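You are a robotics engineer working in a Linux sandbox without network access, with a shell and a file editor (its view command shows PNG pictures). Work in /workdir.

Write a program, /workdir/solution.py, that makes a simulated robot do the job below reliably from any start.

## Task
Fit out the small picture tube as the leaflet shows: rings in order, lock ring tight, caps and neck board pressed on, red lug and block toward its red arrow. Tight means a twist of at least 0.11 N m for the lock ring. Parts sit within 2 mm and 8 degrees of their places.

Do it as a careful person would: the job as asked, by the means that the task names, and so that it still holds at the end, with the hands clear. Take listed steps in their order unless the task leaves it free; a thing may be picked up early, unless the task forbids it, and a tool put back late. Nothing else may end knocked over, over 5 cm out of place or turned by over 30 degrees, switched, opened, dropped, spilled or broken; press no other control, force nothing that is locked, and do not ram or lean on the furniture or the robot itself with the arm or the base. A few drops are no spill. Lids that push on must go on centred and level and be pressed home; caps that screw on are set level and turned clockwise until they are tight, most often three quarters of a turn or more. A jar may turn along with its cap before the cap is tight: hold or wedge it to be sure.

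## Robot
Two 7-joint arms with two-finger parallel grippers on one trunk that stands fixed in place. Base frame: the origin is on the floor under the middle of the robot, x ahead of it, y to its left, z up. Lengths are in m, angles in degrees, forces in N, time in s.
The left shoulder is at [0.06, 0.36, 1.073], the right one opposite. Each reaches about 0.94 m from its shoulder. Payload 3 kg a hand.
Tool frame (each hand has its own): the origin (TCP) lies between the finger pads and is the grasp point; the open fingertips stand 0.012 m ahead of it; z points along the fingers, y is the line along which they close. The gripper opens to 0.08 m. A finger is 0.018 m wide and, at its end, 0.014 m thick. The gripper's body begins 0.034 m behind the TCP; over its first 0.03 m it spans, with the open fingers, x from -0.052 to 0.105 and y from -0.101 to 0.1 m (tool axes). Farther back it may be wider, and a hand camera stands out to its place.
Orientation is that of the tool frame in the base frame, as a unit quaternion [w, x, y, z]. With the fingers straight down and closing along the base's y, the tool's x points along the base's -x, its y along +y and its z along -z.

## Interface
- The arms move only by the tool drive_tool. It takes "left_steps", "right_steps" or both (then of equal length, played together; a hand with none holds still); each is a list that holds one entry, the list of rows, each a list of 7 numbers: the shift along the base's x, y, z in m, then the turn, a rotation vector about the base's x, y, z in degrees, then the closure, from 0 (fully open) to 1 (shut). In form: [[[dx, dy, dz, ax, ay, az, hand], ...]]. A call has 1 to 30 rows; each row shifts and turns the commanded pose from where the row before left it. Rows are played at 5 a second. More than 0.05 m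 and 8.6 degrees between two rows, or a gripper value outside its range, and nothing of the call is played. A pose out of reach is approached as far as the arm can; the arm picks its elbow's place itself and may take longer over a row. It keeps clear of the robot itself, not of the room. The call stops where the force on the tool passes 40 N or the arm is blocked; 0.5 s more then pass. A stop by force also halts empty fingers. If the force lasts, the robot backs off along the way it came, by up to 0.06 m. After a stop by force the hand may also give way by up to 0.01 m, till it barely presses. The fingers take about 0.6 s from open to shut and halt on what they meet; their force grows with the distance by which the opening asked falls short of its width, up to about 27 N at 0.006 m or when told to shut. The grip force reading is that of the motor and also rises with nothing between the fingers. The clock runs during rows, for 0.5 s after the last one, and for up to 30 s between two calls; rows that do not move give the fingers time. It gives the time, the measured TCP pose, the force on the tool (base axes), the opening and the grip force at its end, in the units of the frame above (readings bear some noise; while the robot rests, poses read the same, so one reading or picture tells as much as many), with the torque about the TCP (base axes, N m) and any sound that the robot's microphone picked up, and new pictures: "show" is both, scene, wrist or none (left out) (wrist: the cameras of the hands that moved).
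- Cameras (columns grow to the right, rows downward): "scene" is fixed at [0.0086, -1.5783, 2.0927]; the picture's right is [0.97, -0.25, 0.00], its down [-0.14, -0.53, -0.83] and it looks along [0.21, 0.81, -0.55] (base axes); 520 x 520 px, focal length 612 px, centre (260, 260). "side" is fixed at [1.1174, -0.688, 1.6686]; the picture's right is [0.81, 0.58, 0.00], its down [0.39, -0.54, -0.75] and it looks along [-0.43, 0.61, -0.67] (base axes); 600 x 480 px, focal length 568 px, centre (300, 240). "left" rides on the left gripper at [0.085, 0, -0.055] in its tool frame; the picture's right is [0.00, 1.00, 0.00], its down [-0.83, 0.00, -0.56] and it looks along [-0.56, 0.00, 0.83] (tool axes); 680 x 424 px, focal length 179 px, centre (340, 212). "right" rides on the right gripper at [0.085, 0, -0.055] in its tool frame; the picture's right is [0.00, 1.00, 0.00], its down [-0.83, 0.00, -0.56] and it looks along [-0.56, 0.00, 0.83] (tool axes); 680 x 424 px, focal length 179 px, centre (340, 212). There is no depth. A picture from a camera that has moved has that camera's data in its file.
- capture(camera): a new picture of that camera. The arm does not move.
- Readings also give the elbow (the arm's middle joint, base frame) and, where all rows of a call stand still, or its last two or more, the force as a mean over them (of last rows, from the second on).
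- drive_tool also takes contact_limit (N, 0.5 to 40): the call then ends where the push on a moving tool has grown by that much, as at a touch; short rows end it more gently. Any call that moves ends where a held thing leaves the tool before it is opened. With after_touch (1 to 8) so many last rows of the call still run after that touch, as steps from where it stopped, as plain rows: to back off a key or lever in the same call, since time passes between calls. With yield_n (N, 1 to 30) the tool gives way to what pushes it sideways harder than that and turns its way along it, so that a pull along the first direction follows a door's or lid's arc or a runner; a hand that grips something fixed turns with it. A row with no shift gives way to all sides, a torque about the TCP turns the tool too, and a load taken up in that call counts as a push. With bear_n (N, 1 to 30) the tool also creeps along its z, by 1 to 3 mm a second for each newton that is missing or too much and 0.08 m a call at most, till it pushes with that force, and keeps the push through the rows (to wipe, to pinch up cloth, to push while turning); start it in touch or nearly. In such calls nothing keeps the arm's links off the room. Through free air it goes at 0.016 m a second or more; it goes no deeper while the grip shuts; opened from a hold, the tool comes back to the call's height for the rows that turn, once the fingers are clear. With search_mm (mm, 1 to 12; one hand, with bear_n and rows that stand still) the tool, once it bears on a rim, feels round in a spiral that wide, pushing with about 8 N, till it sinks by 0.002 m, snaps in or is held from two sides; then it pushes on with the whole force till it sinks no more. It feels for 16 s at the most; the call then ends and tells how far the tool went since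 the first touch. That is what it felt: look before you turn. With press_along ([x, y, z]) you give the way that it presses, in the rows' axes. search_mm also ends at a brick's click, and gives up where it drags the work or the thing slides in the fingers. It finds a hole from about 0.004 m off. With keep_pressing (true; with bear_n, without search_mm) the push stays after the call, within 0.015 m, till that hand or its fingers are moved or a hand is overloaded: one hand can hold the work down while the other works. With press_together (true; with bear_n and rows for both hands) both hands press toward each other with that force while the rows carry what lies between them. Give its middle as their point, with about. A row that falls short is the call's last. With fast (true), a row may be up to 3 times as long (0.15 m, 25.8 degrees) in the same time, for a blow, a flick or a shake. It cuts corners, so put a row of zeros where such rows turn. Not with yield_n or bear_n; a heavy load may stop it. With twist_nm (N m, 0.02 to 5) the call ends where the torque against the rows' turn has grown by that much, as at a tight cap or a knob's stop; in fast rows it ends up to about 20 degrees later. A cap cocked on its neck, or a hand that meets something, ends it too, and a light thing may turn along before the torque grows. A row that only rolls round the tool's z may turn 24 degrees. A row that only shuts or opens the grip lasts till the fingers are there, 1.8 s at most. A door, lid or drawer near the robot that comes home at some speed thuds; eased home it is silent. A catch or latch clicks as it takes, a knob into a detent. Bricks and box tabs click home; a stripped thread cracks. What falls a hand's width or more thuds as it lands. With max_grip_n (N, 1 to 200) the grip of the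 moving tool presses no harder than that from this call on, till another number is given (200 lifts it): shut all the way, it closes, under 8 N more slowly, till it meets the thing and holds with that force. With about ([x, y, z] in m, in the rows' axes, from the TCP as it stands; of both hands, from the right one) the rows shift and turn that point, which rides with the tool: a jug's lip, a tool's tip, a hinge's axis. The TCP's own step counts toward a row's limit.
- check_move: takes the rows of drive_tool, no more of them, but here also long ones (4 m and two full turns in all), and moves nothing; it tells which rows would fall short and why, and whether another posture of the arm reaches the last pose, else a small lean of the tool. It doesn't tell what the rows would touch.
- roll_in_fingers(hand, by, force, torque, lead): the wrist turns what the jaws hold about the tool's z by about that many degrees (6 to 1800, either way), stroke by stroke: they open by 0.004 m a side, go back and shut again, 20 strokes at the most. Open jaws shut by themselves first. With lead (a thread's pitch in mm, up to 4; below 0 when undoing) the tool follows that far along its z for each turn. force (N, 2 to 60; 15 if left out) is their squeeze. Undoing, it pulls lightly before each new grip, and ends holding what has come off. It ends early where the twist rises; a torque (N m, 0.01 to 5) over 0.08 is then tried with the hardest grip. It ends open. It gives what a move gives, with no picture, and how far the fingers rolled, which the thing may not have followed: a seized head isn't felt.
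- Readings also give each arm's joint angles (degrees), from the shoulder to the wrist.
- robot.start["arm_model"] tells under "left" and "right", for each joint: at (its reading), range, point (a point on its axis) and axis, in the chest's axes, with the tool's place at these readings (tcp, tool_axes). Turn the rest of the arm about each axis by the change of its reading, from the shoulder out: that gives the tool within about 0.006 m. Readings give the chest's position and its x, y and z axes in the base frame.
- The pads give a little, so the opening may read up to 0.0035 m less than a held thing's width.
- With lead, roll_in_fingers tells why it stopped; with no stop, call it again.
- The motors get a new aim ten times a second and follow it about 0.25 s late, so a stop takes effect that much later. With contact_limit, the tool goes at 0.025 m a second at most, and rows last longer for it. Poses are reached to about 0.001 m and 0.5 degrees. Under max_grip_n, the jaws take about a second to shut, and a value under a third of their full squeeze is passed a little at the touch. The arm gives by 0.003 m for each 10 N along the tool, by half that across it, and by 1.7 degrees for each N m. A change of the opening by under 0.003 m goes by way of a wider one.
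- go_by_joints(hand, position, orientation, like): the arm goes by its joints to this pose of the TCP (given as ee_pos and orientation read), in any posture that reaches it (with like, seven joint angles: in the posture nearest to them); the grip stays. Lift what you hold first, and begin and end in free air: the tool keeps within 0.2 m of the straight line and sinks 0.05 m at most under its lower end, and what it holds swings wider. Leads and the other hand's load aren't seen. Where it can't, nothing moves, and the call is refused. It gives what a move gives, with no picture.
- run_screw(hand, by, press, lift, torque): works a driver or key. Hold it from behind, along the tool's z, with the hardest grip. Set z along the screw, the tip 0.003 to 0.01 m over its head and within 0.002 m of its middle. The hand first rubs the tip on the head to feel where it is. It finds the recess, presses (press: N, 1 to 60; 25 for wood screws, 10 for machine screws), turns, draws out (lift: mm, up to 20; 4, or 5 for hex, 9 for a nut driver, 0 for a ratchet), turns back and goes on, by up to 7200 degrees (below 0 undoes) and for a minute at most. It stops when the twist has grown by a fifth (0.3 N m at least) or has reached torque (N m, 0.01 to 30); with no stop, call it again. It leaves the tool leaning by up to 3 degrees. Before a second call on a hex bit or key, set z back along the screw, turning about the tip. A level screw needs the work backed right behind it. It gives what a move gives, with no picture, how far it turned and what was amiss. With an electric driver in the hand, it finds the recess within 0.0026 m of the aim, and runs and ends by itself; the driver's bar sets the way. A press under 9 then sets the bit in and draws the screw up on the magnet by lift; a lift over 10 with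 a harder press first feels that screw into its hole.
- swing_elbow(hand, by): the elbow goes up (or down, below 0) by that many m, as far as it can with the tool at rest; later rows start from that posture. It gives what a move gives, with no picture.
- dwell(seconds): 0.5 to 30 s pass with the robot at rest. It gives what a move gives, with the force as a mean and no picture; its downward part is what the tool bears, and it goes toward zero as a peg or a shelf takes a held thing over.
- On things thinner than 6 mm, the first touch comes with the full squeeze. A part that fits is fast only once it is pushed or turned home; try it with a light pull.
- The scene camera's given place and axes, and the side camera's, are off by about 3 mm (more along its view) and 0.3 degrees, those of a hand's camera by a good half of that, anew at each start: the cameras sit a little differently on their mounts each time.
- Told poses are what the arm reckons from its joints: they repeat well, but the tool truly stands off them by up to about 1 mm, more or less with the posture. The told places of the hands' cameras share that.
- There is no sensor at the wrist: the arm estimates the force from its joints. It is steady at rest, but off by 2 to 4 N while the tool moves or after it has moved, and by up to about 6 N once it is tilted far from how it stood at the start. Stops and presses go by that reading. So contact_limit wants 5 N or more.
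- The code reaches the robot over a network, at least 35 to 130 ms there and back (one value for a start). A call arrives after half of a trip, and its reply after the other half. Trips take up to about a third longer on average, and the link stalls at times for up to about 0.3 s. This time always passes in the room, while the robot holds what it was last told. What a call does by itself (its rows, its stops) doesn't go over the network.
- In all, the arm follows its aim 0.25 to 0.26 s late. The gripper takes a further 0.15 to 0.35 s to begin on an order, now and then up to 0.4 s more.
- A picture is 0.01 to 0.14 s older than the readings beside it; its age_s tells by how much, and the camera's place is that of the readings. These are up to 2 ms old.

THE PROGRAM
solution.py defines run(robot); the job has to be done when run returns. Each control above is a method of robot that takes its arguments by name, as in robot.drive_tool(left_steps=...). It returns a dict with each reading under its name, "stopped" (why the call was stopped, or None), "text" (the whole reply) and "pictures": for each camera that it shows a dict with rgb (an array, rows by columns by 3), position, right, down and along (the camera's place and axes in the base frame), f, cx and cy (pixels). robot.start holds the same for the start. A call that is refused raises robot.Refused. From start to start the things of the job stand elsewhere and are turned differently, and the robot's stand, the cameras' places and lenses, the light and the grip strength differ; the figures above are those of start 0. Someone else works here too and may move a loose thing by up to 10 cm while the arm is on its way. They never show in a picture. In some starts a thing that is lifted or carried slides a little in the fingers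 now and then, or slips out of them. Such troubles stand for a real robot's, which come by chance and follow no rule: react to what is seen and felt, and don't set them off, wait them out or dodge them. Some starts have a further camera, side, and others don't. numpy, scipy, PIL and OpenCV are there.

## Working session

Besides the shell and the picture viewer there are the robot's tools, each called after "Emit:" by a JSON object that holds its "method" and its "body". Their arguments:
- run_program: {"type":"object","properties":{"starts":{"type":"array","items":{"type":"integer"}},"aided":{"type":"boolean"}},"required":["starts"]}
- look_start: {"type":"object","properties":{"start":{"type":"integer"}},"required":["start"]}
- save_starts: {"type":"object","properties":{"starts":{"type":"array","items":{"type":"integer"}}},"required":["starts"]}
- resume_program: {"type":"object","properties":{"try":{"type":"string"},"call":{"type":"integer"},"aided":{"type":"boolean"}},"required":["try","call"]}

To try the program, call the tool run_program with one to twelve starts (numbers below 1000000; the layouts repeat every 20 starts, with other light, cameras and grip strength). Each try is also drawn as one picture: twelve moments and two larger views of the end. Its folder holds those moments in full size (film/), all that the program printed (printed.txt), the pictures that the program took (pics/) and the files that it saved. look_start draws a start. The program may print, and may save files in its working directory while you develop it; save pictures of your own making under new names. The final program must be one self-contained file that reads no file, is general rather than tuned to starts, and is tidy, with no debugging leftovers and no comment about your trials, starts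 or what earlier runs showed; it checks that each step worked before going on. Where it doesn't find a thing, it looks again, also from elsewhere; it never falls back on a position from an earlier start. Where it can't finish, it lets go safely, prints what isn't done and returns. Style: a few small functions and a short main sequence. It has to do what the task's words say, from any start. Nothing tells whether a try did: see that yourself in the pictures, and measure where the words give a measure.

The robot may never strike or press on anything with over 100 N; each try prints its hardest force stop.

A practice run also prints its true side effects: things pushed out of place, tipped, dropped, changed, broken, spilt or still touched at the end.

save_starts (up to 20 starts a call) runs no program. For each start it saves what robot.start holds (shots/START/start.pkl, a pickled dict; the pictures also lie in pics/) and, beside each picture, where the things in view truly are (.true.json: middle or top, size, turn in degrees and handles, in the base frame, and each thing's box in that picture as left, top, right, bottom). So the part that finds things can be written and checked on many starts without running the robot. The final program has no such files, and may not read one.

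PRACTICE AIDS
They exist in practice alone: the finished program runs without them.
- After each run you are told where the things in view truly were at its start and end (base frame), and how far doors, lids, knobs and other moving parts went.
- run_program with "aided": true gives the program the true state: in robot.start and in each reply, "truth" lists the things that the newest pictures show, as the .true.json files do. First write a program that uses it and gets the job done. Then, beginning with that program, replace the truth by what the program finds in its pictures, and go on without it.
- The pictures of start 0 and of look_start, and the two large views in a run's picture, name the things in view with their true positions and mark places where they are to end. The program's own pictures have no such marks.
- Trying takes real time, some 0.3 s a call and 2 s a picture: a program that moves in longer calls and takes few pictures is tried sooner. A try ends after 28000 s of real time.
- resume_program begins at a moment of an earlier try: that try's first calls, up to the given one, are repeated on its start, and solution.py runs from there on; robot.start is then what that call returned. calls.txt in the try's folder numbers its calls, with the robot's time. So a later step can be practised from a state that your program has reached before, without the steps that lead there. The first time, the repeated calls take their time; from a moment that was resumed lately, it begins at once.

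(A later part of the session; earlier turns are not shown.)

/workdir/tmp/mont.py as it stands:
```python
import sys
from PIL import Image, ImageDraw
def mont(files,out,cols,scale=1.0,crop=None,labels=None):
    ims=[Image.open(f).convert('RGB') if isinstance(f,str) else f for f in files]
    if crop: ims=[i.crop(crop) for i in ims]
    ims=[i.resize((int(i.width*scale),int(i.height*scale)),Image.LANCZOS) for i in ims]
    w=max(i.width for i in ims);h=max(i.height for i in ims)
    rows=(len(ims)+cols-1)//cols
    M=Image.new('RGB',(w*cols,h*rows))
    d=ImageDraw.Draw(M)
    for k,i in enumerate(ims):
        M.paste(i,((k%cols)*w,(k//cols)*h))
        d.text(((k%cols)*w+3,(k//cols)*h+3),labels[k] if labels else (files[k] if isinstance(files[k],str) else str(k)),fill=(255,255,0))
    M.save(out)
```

View /workdir/tmp/a.png

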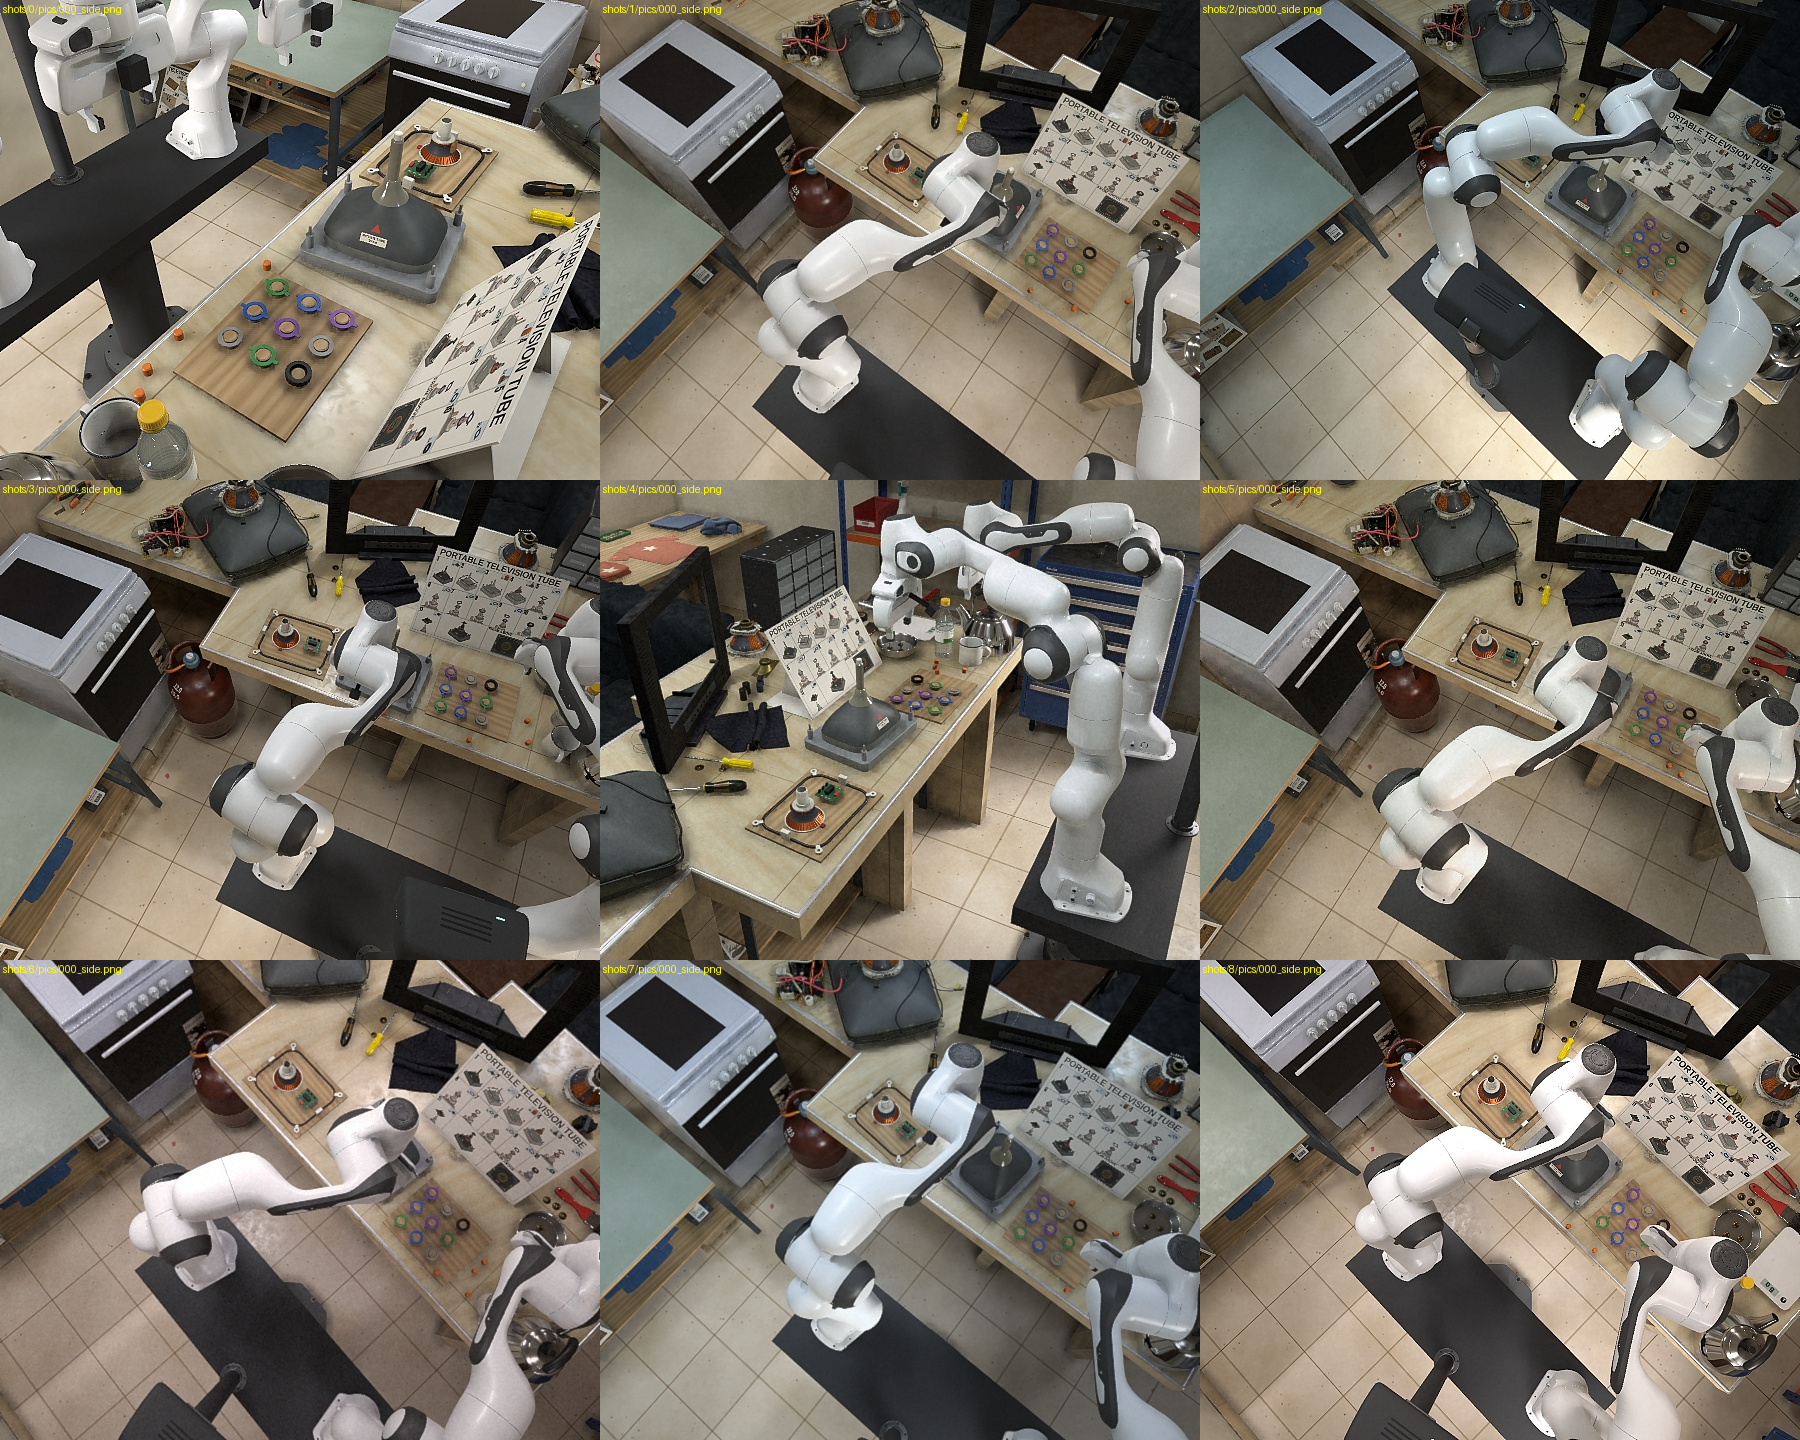

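View /workdir/tmp/b.png

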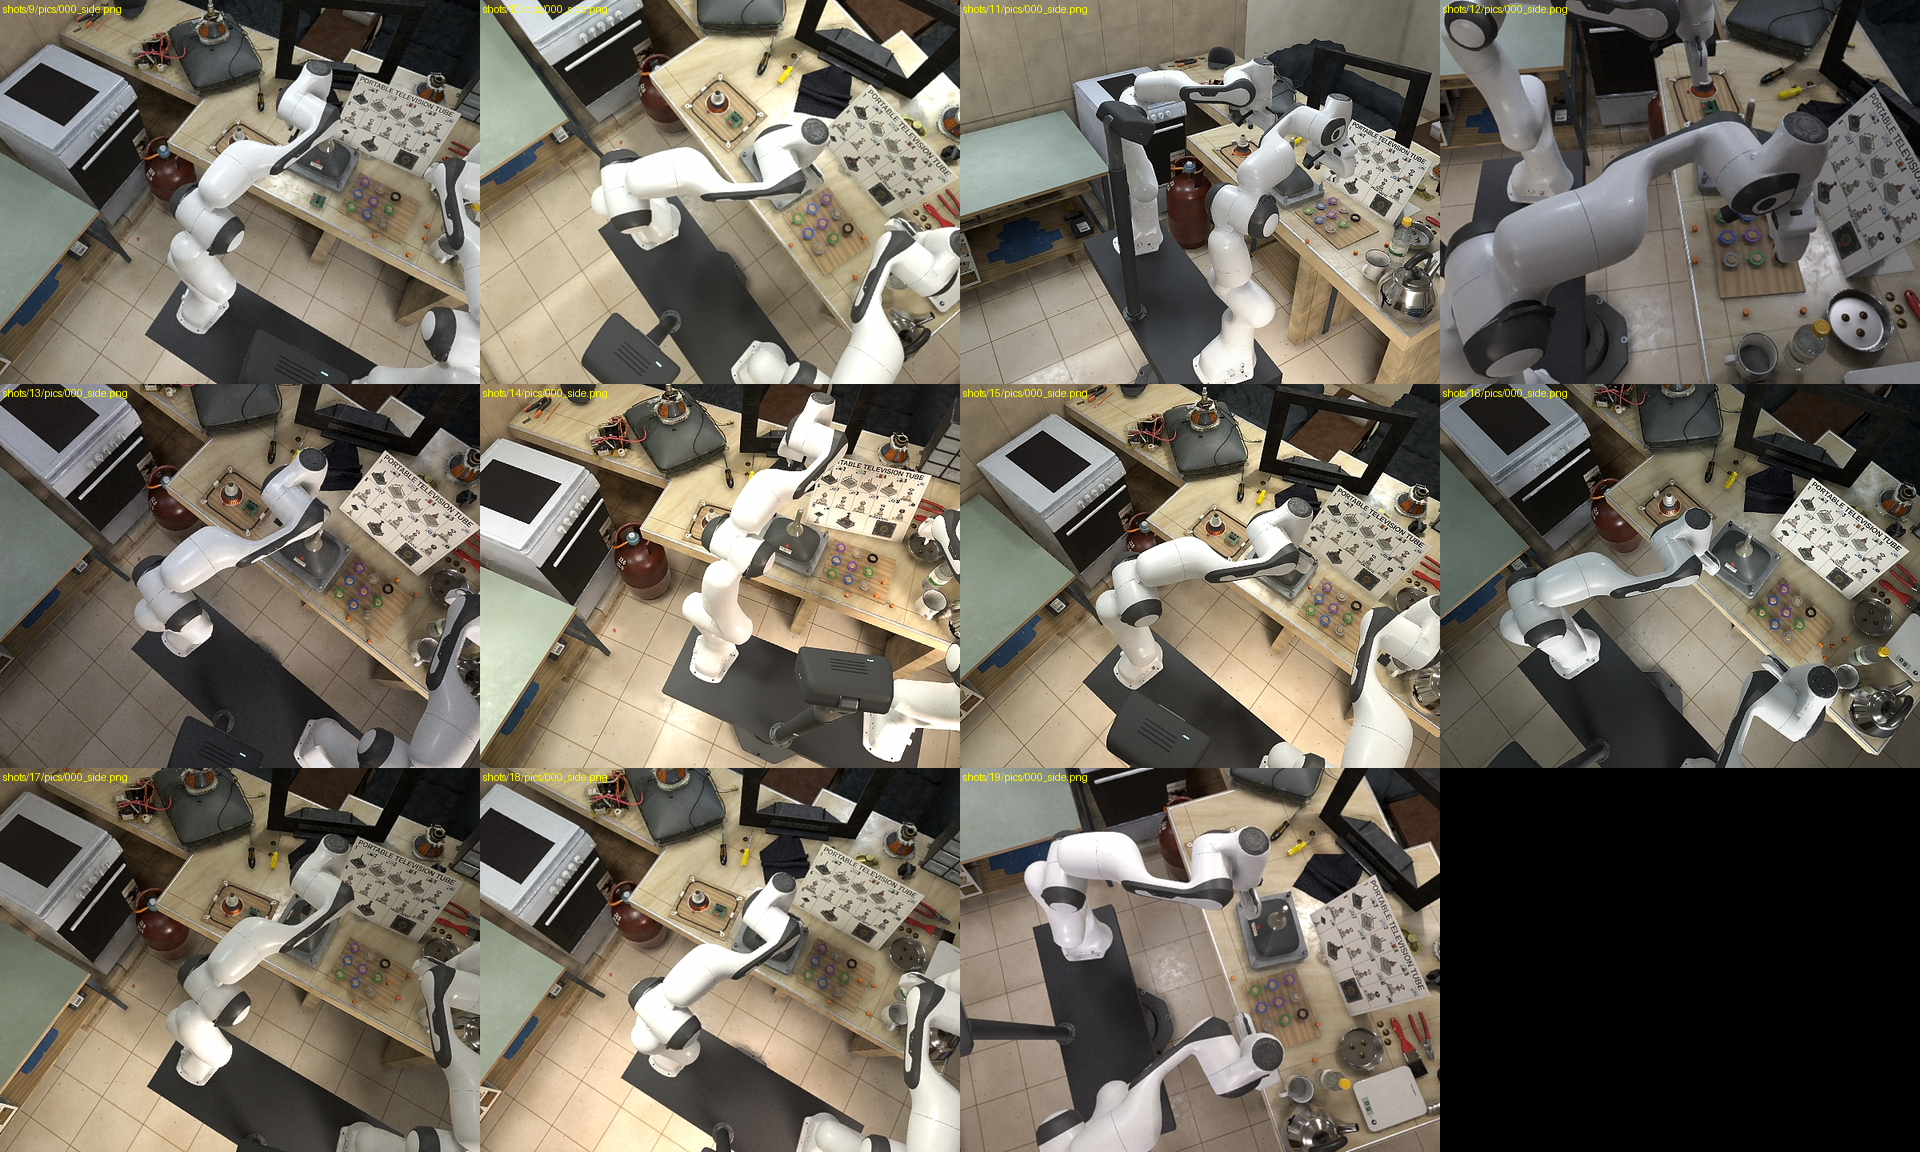

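```bash
cd /workdir; mkdir -p dev; cat > dev/base.py <<'E'
import numpy as np, cv2, pickle, time
from scipy.spatial.transform import Rotation as Rot
from PIL import Image

def R_of(q): return Rot.from_quat([q[1],q[2],q[3],q[0]])
DOWN = R_of([0,0,1,0])
def tool(yaw=0,pitch=0,roll=0):
    return Rot.from_euler('z',yaw,degrees=True)*Rot.from_euler('y',-pitch,degrees=True)*Rot.from_euler('x',roll,degrees=True)*DOWN

class Arm:
    def __init__(s,robot,name):
        s.r=robot; s.n=name; s.last=robot.start; s.grip=0.0
    @property
    def p(s): return np.array(s.last[s.n+'_ee_pos'])
    @property
    def R(s): return R_of(s.last[s.n+'_orientation'])
    def drive(s,rows,**k):
        s.last=s.r.drive_tool(**{s.n+'_steps':[[list(map(float,r)) for r in rows]]},**k)
        if s.last['stopped']: print('STOP',s.last['stopped'])
        return s.last
    def go(s,p,R=None,step=0.04,turn=8,grip=None,**k):
        if grip is not None: s.grip=grip
        d=np.array(p)-s.p
        rv=np.zeros(3) if R is None else (R*s.R.inv()).as_rotvec(degrees=True)
        n=max(1,int(np.ceil(max(np.linalg.norm(d)/step,np.linalg.norm(rv)/turn))))
        rows=[list(d/n)+list(rv/n)+[s.grip]]*n
        while rows:
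            r=s.drive(rows[:30],**k); rows=rows[30:]
            if r['stopped']: break
        return r
    def look(s):
        return s.r.capture(camera=s.n)['pictures'][s.n]
CAM=np.array([0.085,0,-0.055])
E
cat > dev/e1.py <<'E'
def run(robot):
    a=Arm(robot,'right'); l=Arm(robot,'left')
    l.go([0.35,0.5,1.3])
    n=np.array([-0.84,0,0.54]); up=np.array([0.54,0,0.84])
    R=tool(0,30)
    a.go([0.6,-0.2,1.25],R)
    a.look()
    for v in (0.25,0.16,0.08):
        for y in (-0.24,-0.1,0.03)[::1 if v!=0.16 else -1]:
            c=np.array([0.735,y,0.9])+up*v+n*0.155
            r=a.go(c-R.apply(CAM),R)
            print(r['text'])
            a.look()
E
cat > mk.sh <<'E'
#!/bin/bash
cat "$@" > /workdir/solution.py
E
chmod +x mk.sh; ./mk.sh dev/base.py dev/e1.py
```

```text
(no output)
```

Emit:
{"method": "run_program", "body": {"starts": [2]}}

```text
start 2: the program ran to its end; ended at 20 s after 21 calls; force stops 0; side effects: none; picture: runs/003_start2/film.png
truly, at the start (base frame, m): small picture tube middle [0.538, 0.134, 1.031], turned -85.0 degrees; degaussing coil middle [0.512, 0.463, 0.92], turned -88.0 degrees; small yoke middle [0.509, 0.505, 0.955], turned -88.0 degrees; magnet ring middle [0.53, -0.153, 0.919], turned -9.0 degrees; magnet ring middle [0.598, -0.085, 0.919], turned 0.0 degrees; spacer ring middle [0.462, -0.221, 0.919], turned -90.0 degrees; magnet ring middle [0.462, -0.085, 0.919], turned -9.0 degrees; magnet ring middle [0.53, -0.221, 0.919], turned 0.0 degrees; spacer ring middle [0.598, -0.153, 0.919], turned -90.0 degrees; magnet ring middle [0.53, -0.085, 0.919], turned -9.0 degrees; magnet ring middle [0.462, -0.153, 0.919], turned 0.0 degrees; push-on cap middle [0.403, -0.245, 0.908], turned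 -169.0 degrees; push-on cap middle [0.549, -0.372, 0.908], turned 142.0 degrees; push-on cap middle [0.415, -0.349, 0.908], turned -163.0 degrees; push-on cap middle [0.385, -0.113, 0.908], turned 41.0 degrees; lock ring middle [0.598, -0.221, 0.923], turned -90.0 degrees
truly, at the end (base frame, m): small picture tube middle [0.538, 0.134, 1.031], turned -85.0 degrees; degaussing coil middle [0.512, 0.463, 0.92], turned -88.0 degrees; small yoke middle [0.509, 0.505, 0.955], turned -88.0 degrees; magnet ring middle [0.53, -0.153, 0.919], turned -9.0 degrees; magnet ring middle [0.598, -0.085, 0.919], turned 0.0 degrees; spacer ring middle [0.462, -0.221, 0.919], turned -90.0 degrees; magnet ring middle [0.462, -0.085, 0.919], turned -9.0 degrees; magnet ring middle [0.53, -0.221, 0.919], turned 0.0 degrees; spacer ring middle [0.598, -0.153, 0.919], turned -90.0 degrees; magnet ring middle [0.53, -0.085, 0.919], turned -9.0 degrees; magnet ring middle [0.462, -0.153, 0.919], turned 0.0 degrees; push-on cap middle [0.403, -0.245, 0.908], turned -169.0 degrees; push-on cap middle [0.549, -0.372, 0.908], turned 142.0 degrees; push-on cap middle [0.415, -0.349, 0.908], turned -163.0 degrees; push-on cap middle [0.385, -0.113, 0.908], turned 41.0 degrees; lock ring middle [0.598, -0.221, 0.923], turned -90.0 degrees
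: [-0.0001, 0.0002, 1.0731]
chest axes: [[1.0, -0.0001, 0.0], [0.0001, 1.0, -0.0001], [0.0, 0.0001, 1.0]]
clock: 16.6
left_ee_pos: [0.3502, 0.5002, 1.3005]
left_orientation: [0.0, 0.001, 1.0, -0.001]
left_ft_force: [0.3, -0.2, 1.5]
left_ft_torque: [0.09, -0.13, 0.19]
left_finger_gap: 0.0801
left_gripper_force: 0.0
left_joint angles: [9.3, -43.0, -20.3, 120.1, -13.9, 100.8, -8.6]
left_elbow: [-0.0918, 0.414, 1.3571]
right_ee_pos: [0.749, -0.2403, 1.0462]
right_orientation: [0.262, -0.001, 0.965, 0.0]
right_ft_force: [0.3, 1.4, 0.8]
right_ft_torque: [-0.13, -0.23, 0.12]
right_finger_gap: 0.0801
right_gripper_force: 0.0
right_joint angles: [9.3, 16.1, 0.6, 111.7, -13.1, 22.7, 20.5]
right_elbow: [0.2249, -0.3319, 1.3539]
right joints allow a turn about the tool's z of: [140.0, -260.0]
chest position: [0.0, 0.0001, 1.0731]
chest axes: [[1.0, 0.0, -0.0001], [0.0, 1.0, 0.0], [0.0001, 0.0, 1.0]]
clock: 18.1
left_ee_pos: [0.3501, 0.5, 1.3006]
left_orientation: [0.0, 0.001, 1.0, 0.0]
left_ft_force: [0.8, -1.2, 1.7]
left_ft_torque: [0.19, -0.02, 0.14]
left_finger_gap: 0.0801
left_gripper_force: 0.0
left_joint angles: [9.3, -43.0, -20.3, 120.1, -13.9, 100.8, -8.6]
left_elbow: [-0.0918, 0.414, 1.3571]
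right_ee_pos: [0.7494, -0.1002, 1.0454]
right_orientation: [0.256, 0.001, 0.967, 0.0]
right_ft_force: [-0.5, 0.5, 0.2]
right_ft_torque: [-0.02, -0.19, -0.08]
right_finger_gap: 0.0801
right_gripper_force: 0.1
right_joint angles: [21.7, 22.8, -0.3, 100.4, -20.7, 30.5, 37.1]
right_elbow: [0.245, -0.287, 1.3321]
right joints allow a turn about the tool's z of: [120.0, -260.0]
chest position: [-0.0001, -0.0001, 1.0731]
chest axes: [[1.0, 0.0, 0.0], [0.0, 1.0, 0.0002], [0.0, -0.0002, 1.0]]
clock: 19.7
left_ee_pos: [0.35, 0.5006, 1.3003]
left_orientation: [0.0, 0.0, 1.0, -0.001]
left_ft_force: [0.8, -1.3, 1.7]
left_ft_torque: [0.22, -0.12, 0.26]
left_finger_gap: 0.0801
left_gripper_force: 0.1
left_joint angles: [9.3, -43.0, -20.3, 120.1, -13.9, 100.8, -8.6]
left_elbow: [-0.0918, 0.414, 1.3571]
right_ee_pos: [0.7484, 0.0303, 1.0459]
right_orientation: [0.259, 0.0, 0.966, -0.001]
right_ft_force: [-1.5, 1.1, 0.3]
right_ft_torque: [-0.1, -0.17, -0.07]
right_finger_gap: 0.0801
right_gripper_force: 0.2
right_joint angles: [31.7, 33.6, -0.3, 82.5, -23.8, 40.2, 46.5]
right_elbow: [0.268, -0.2321, 1.2899]
right joints allow a turn about the tool's z of: [100.0, -270.0]
chest position: [-0.0001, 0.0003, 1.0731]
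chest axes: [[1.0, 0.0001, 0.0], [-0.0001, 1.0, -0.0002], [0.0, 0.0002, 1.0]]
```

```bash
cd /workdir; ls -R runs/003_start2 | head -70; cat runs/003_start2/calls.txt | cut -c1-200; python3 -c "
import sys,glob; sys.path.insert(0,'tmp')
from mont import mont
from PIL import Image
fs=sorted(glob.glob('runs/003_start2/pics/*right.png'))[1:]
mont([Image.open(f).rotate(180) for f in fs],'tmp/a.png',3,labels=fs)
"
```

```text
runs/003_start2:
calls.txt
film
film.png
pics
printed.txt
solution.py

runs/003_start2/film:
00_0s.png
01_0s.png
02_7s.png
03_7s.png
04_7s.png
05_13s.png
06_13s.png
07_18s.png
08_18s.png
09_18s.png
10_20s.png
11_20s.png

runs/003_start2/pics:
000_left.json
000_left.png
000_right.json
000_right.png
000_scene.json
000_scene.png
000_side.json
000_side.png
003_right.json
003_right.png
006_right.json
006_right.png
008_right.json
008_right.png
010_right.json
010_right.png
013_right.json
013_right.png
015_right.json
015_right.png
017_right.json
017_right.png
019_right.json
019_right.png
022_right.json
022_right.png
024_right.json
024_right.png
1 3.0 s drive_tool
2 4.5 s drive_tool
3 4.6 s capture
4 7.4 s drive_tool
5 7.5 s capture
6 9.1 s drive_tool
7 9.2 s capture
8 10.6 s drive_tool
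9 10.7 s capture
10 12.7 s drive_tool
11 12.8 s capture
12 14.2 s drive_tool
13 14.2 s capture
14 15.6 s drive_tool
15 15.7 s capture
16 16.6 s drive_tool
17 16.7 s capture
18 18.1 s drive_tool
19 18.2 s capture
20 19.7 s drive_tool
21 19.8 s capture
```

View /workdir/tmp/a.png

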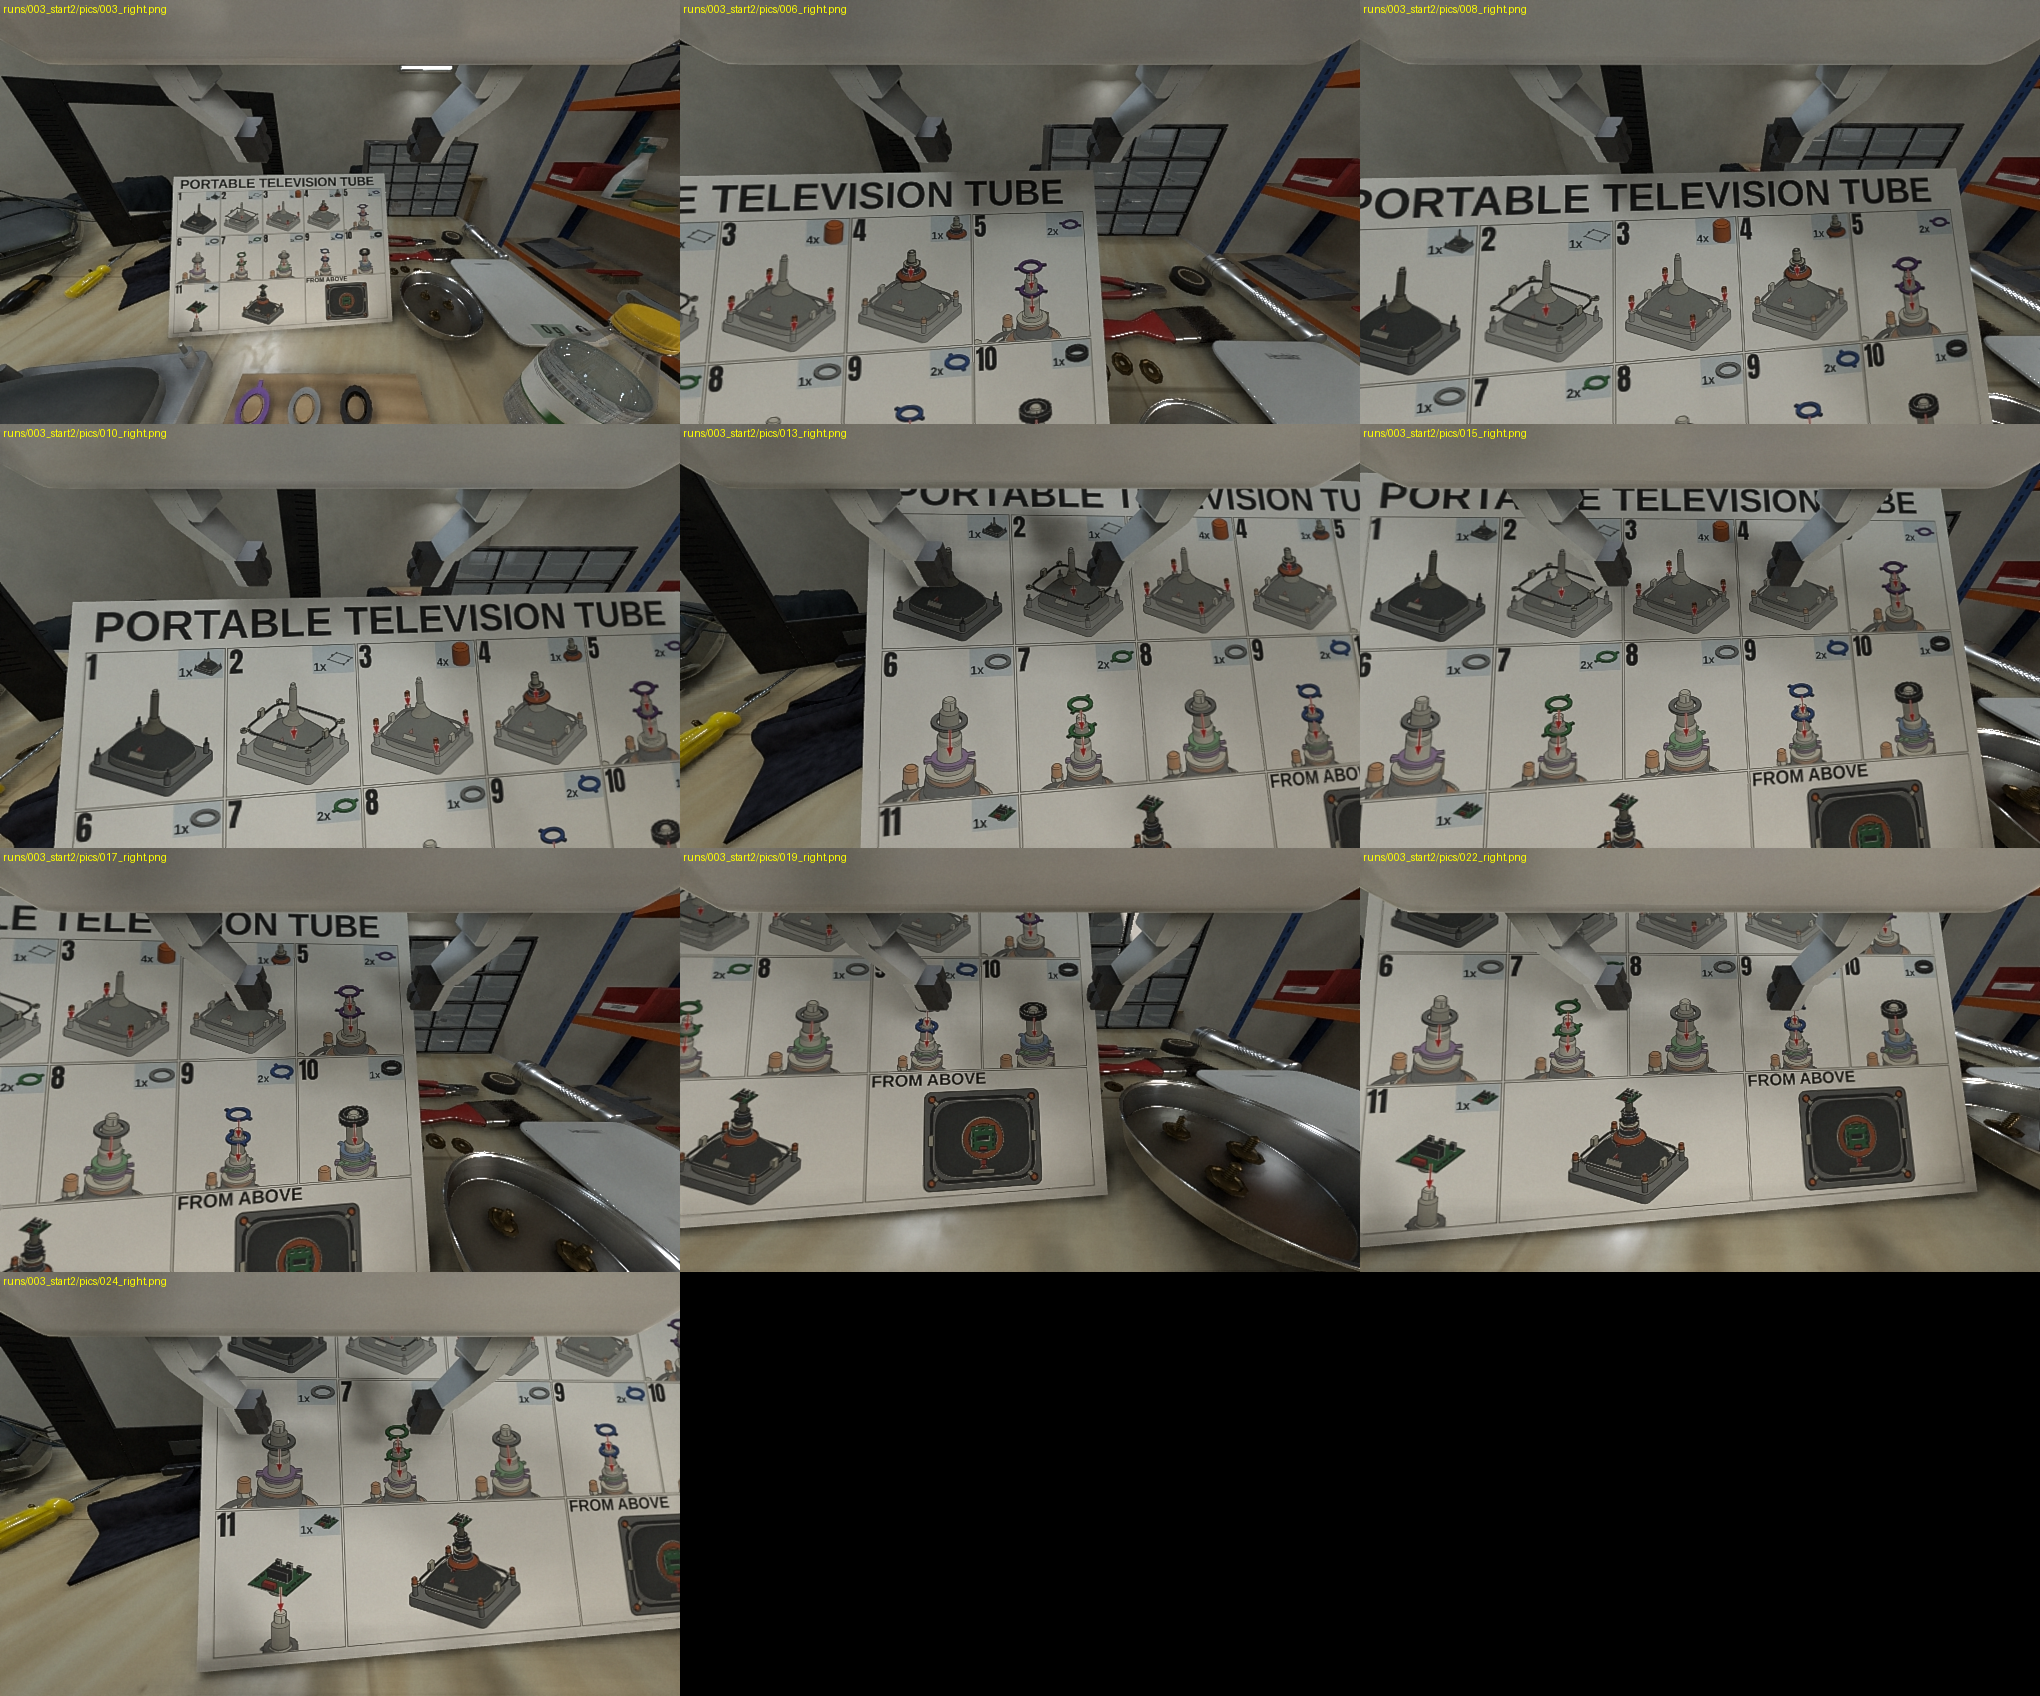

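```bash
cd /workdir; python3 -c "
import sys,glob; sys.path.insert(0,'tmp')
from mont import mont
from PIL import Image
o=lambda n: Image.open(f'runs/003_start2/pics/{n:03d}_right.png').rotate(180)
ims=[o(19).crop((170,215,430,350)),o(24).crop((200,230,460,390)),o(10).crop((225,220,485,370)),o(17).crop((160,90,420,350)),o(22).crop((0,100,260,260)),o(6).crop((160,210,420,350))]
mont(ims,'tmp/a.png',2,3.6,labels=['']*6)
import json
ims=[]
for i in range(20):
    ims.append(Image.open(f'shots/{i}/pics/000_right.png').rotate(180).crop((170,50,510,300)))
mont(ims,'tmp/b.png',4,1.5)
"
```

```text
(no output)
```

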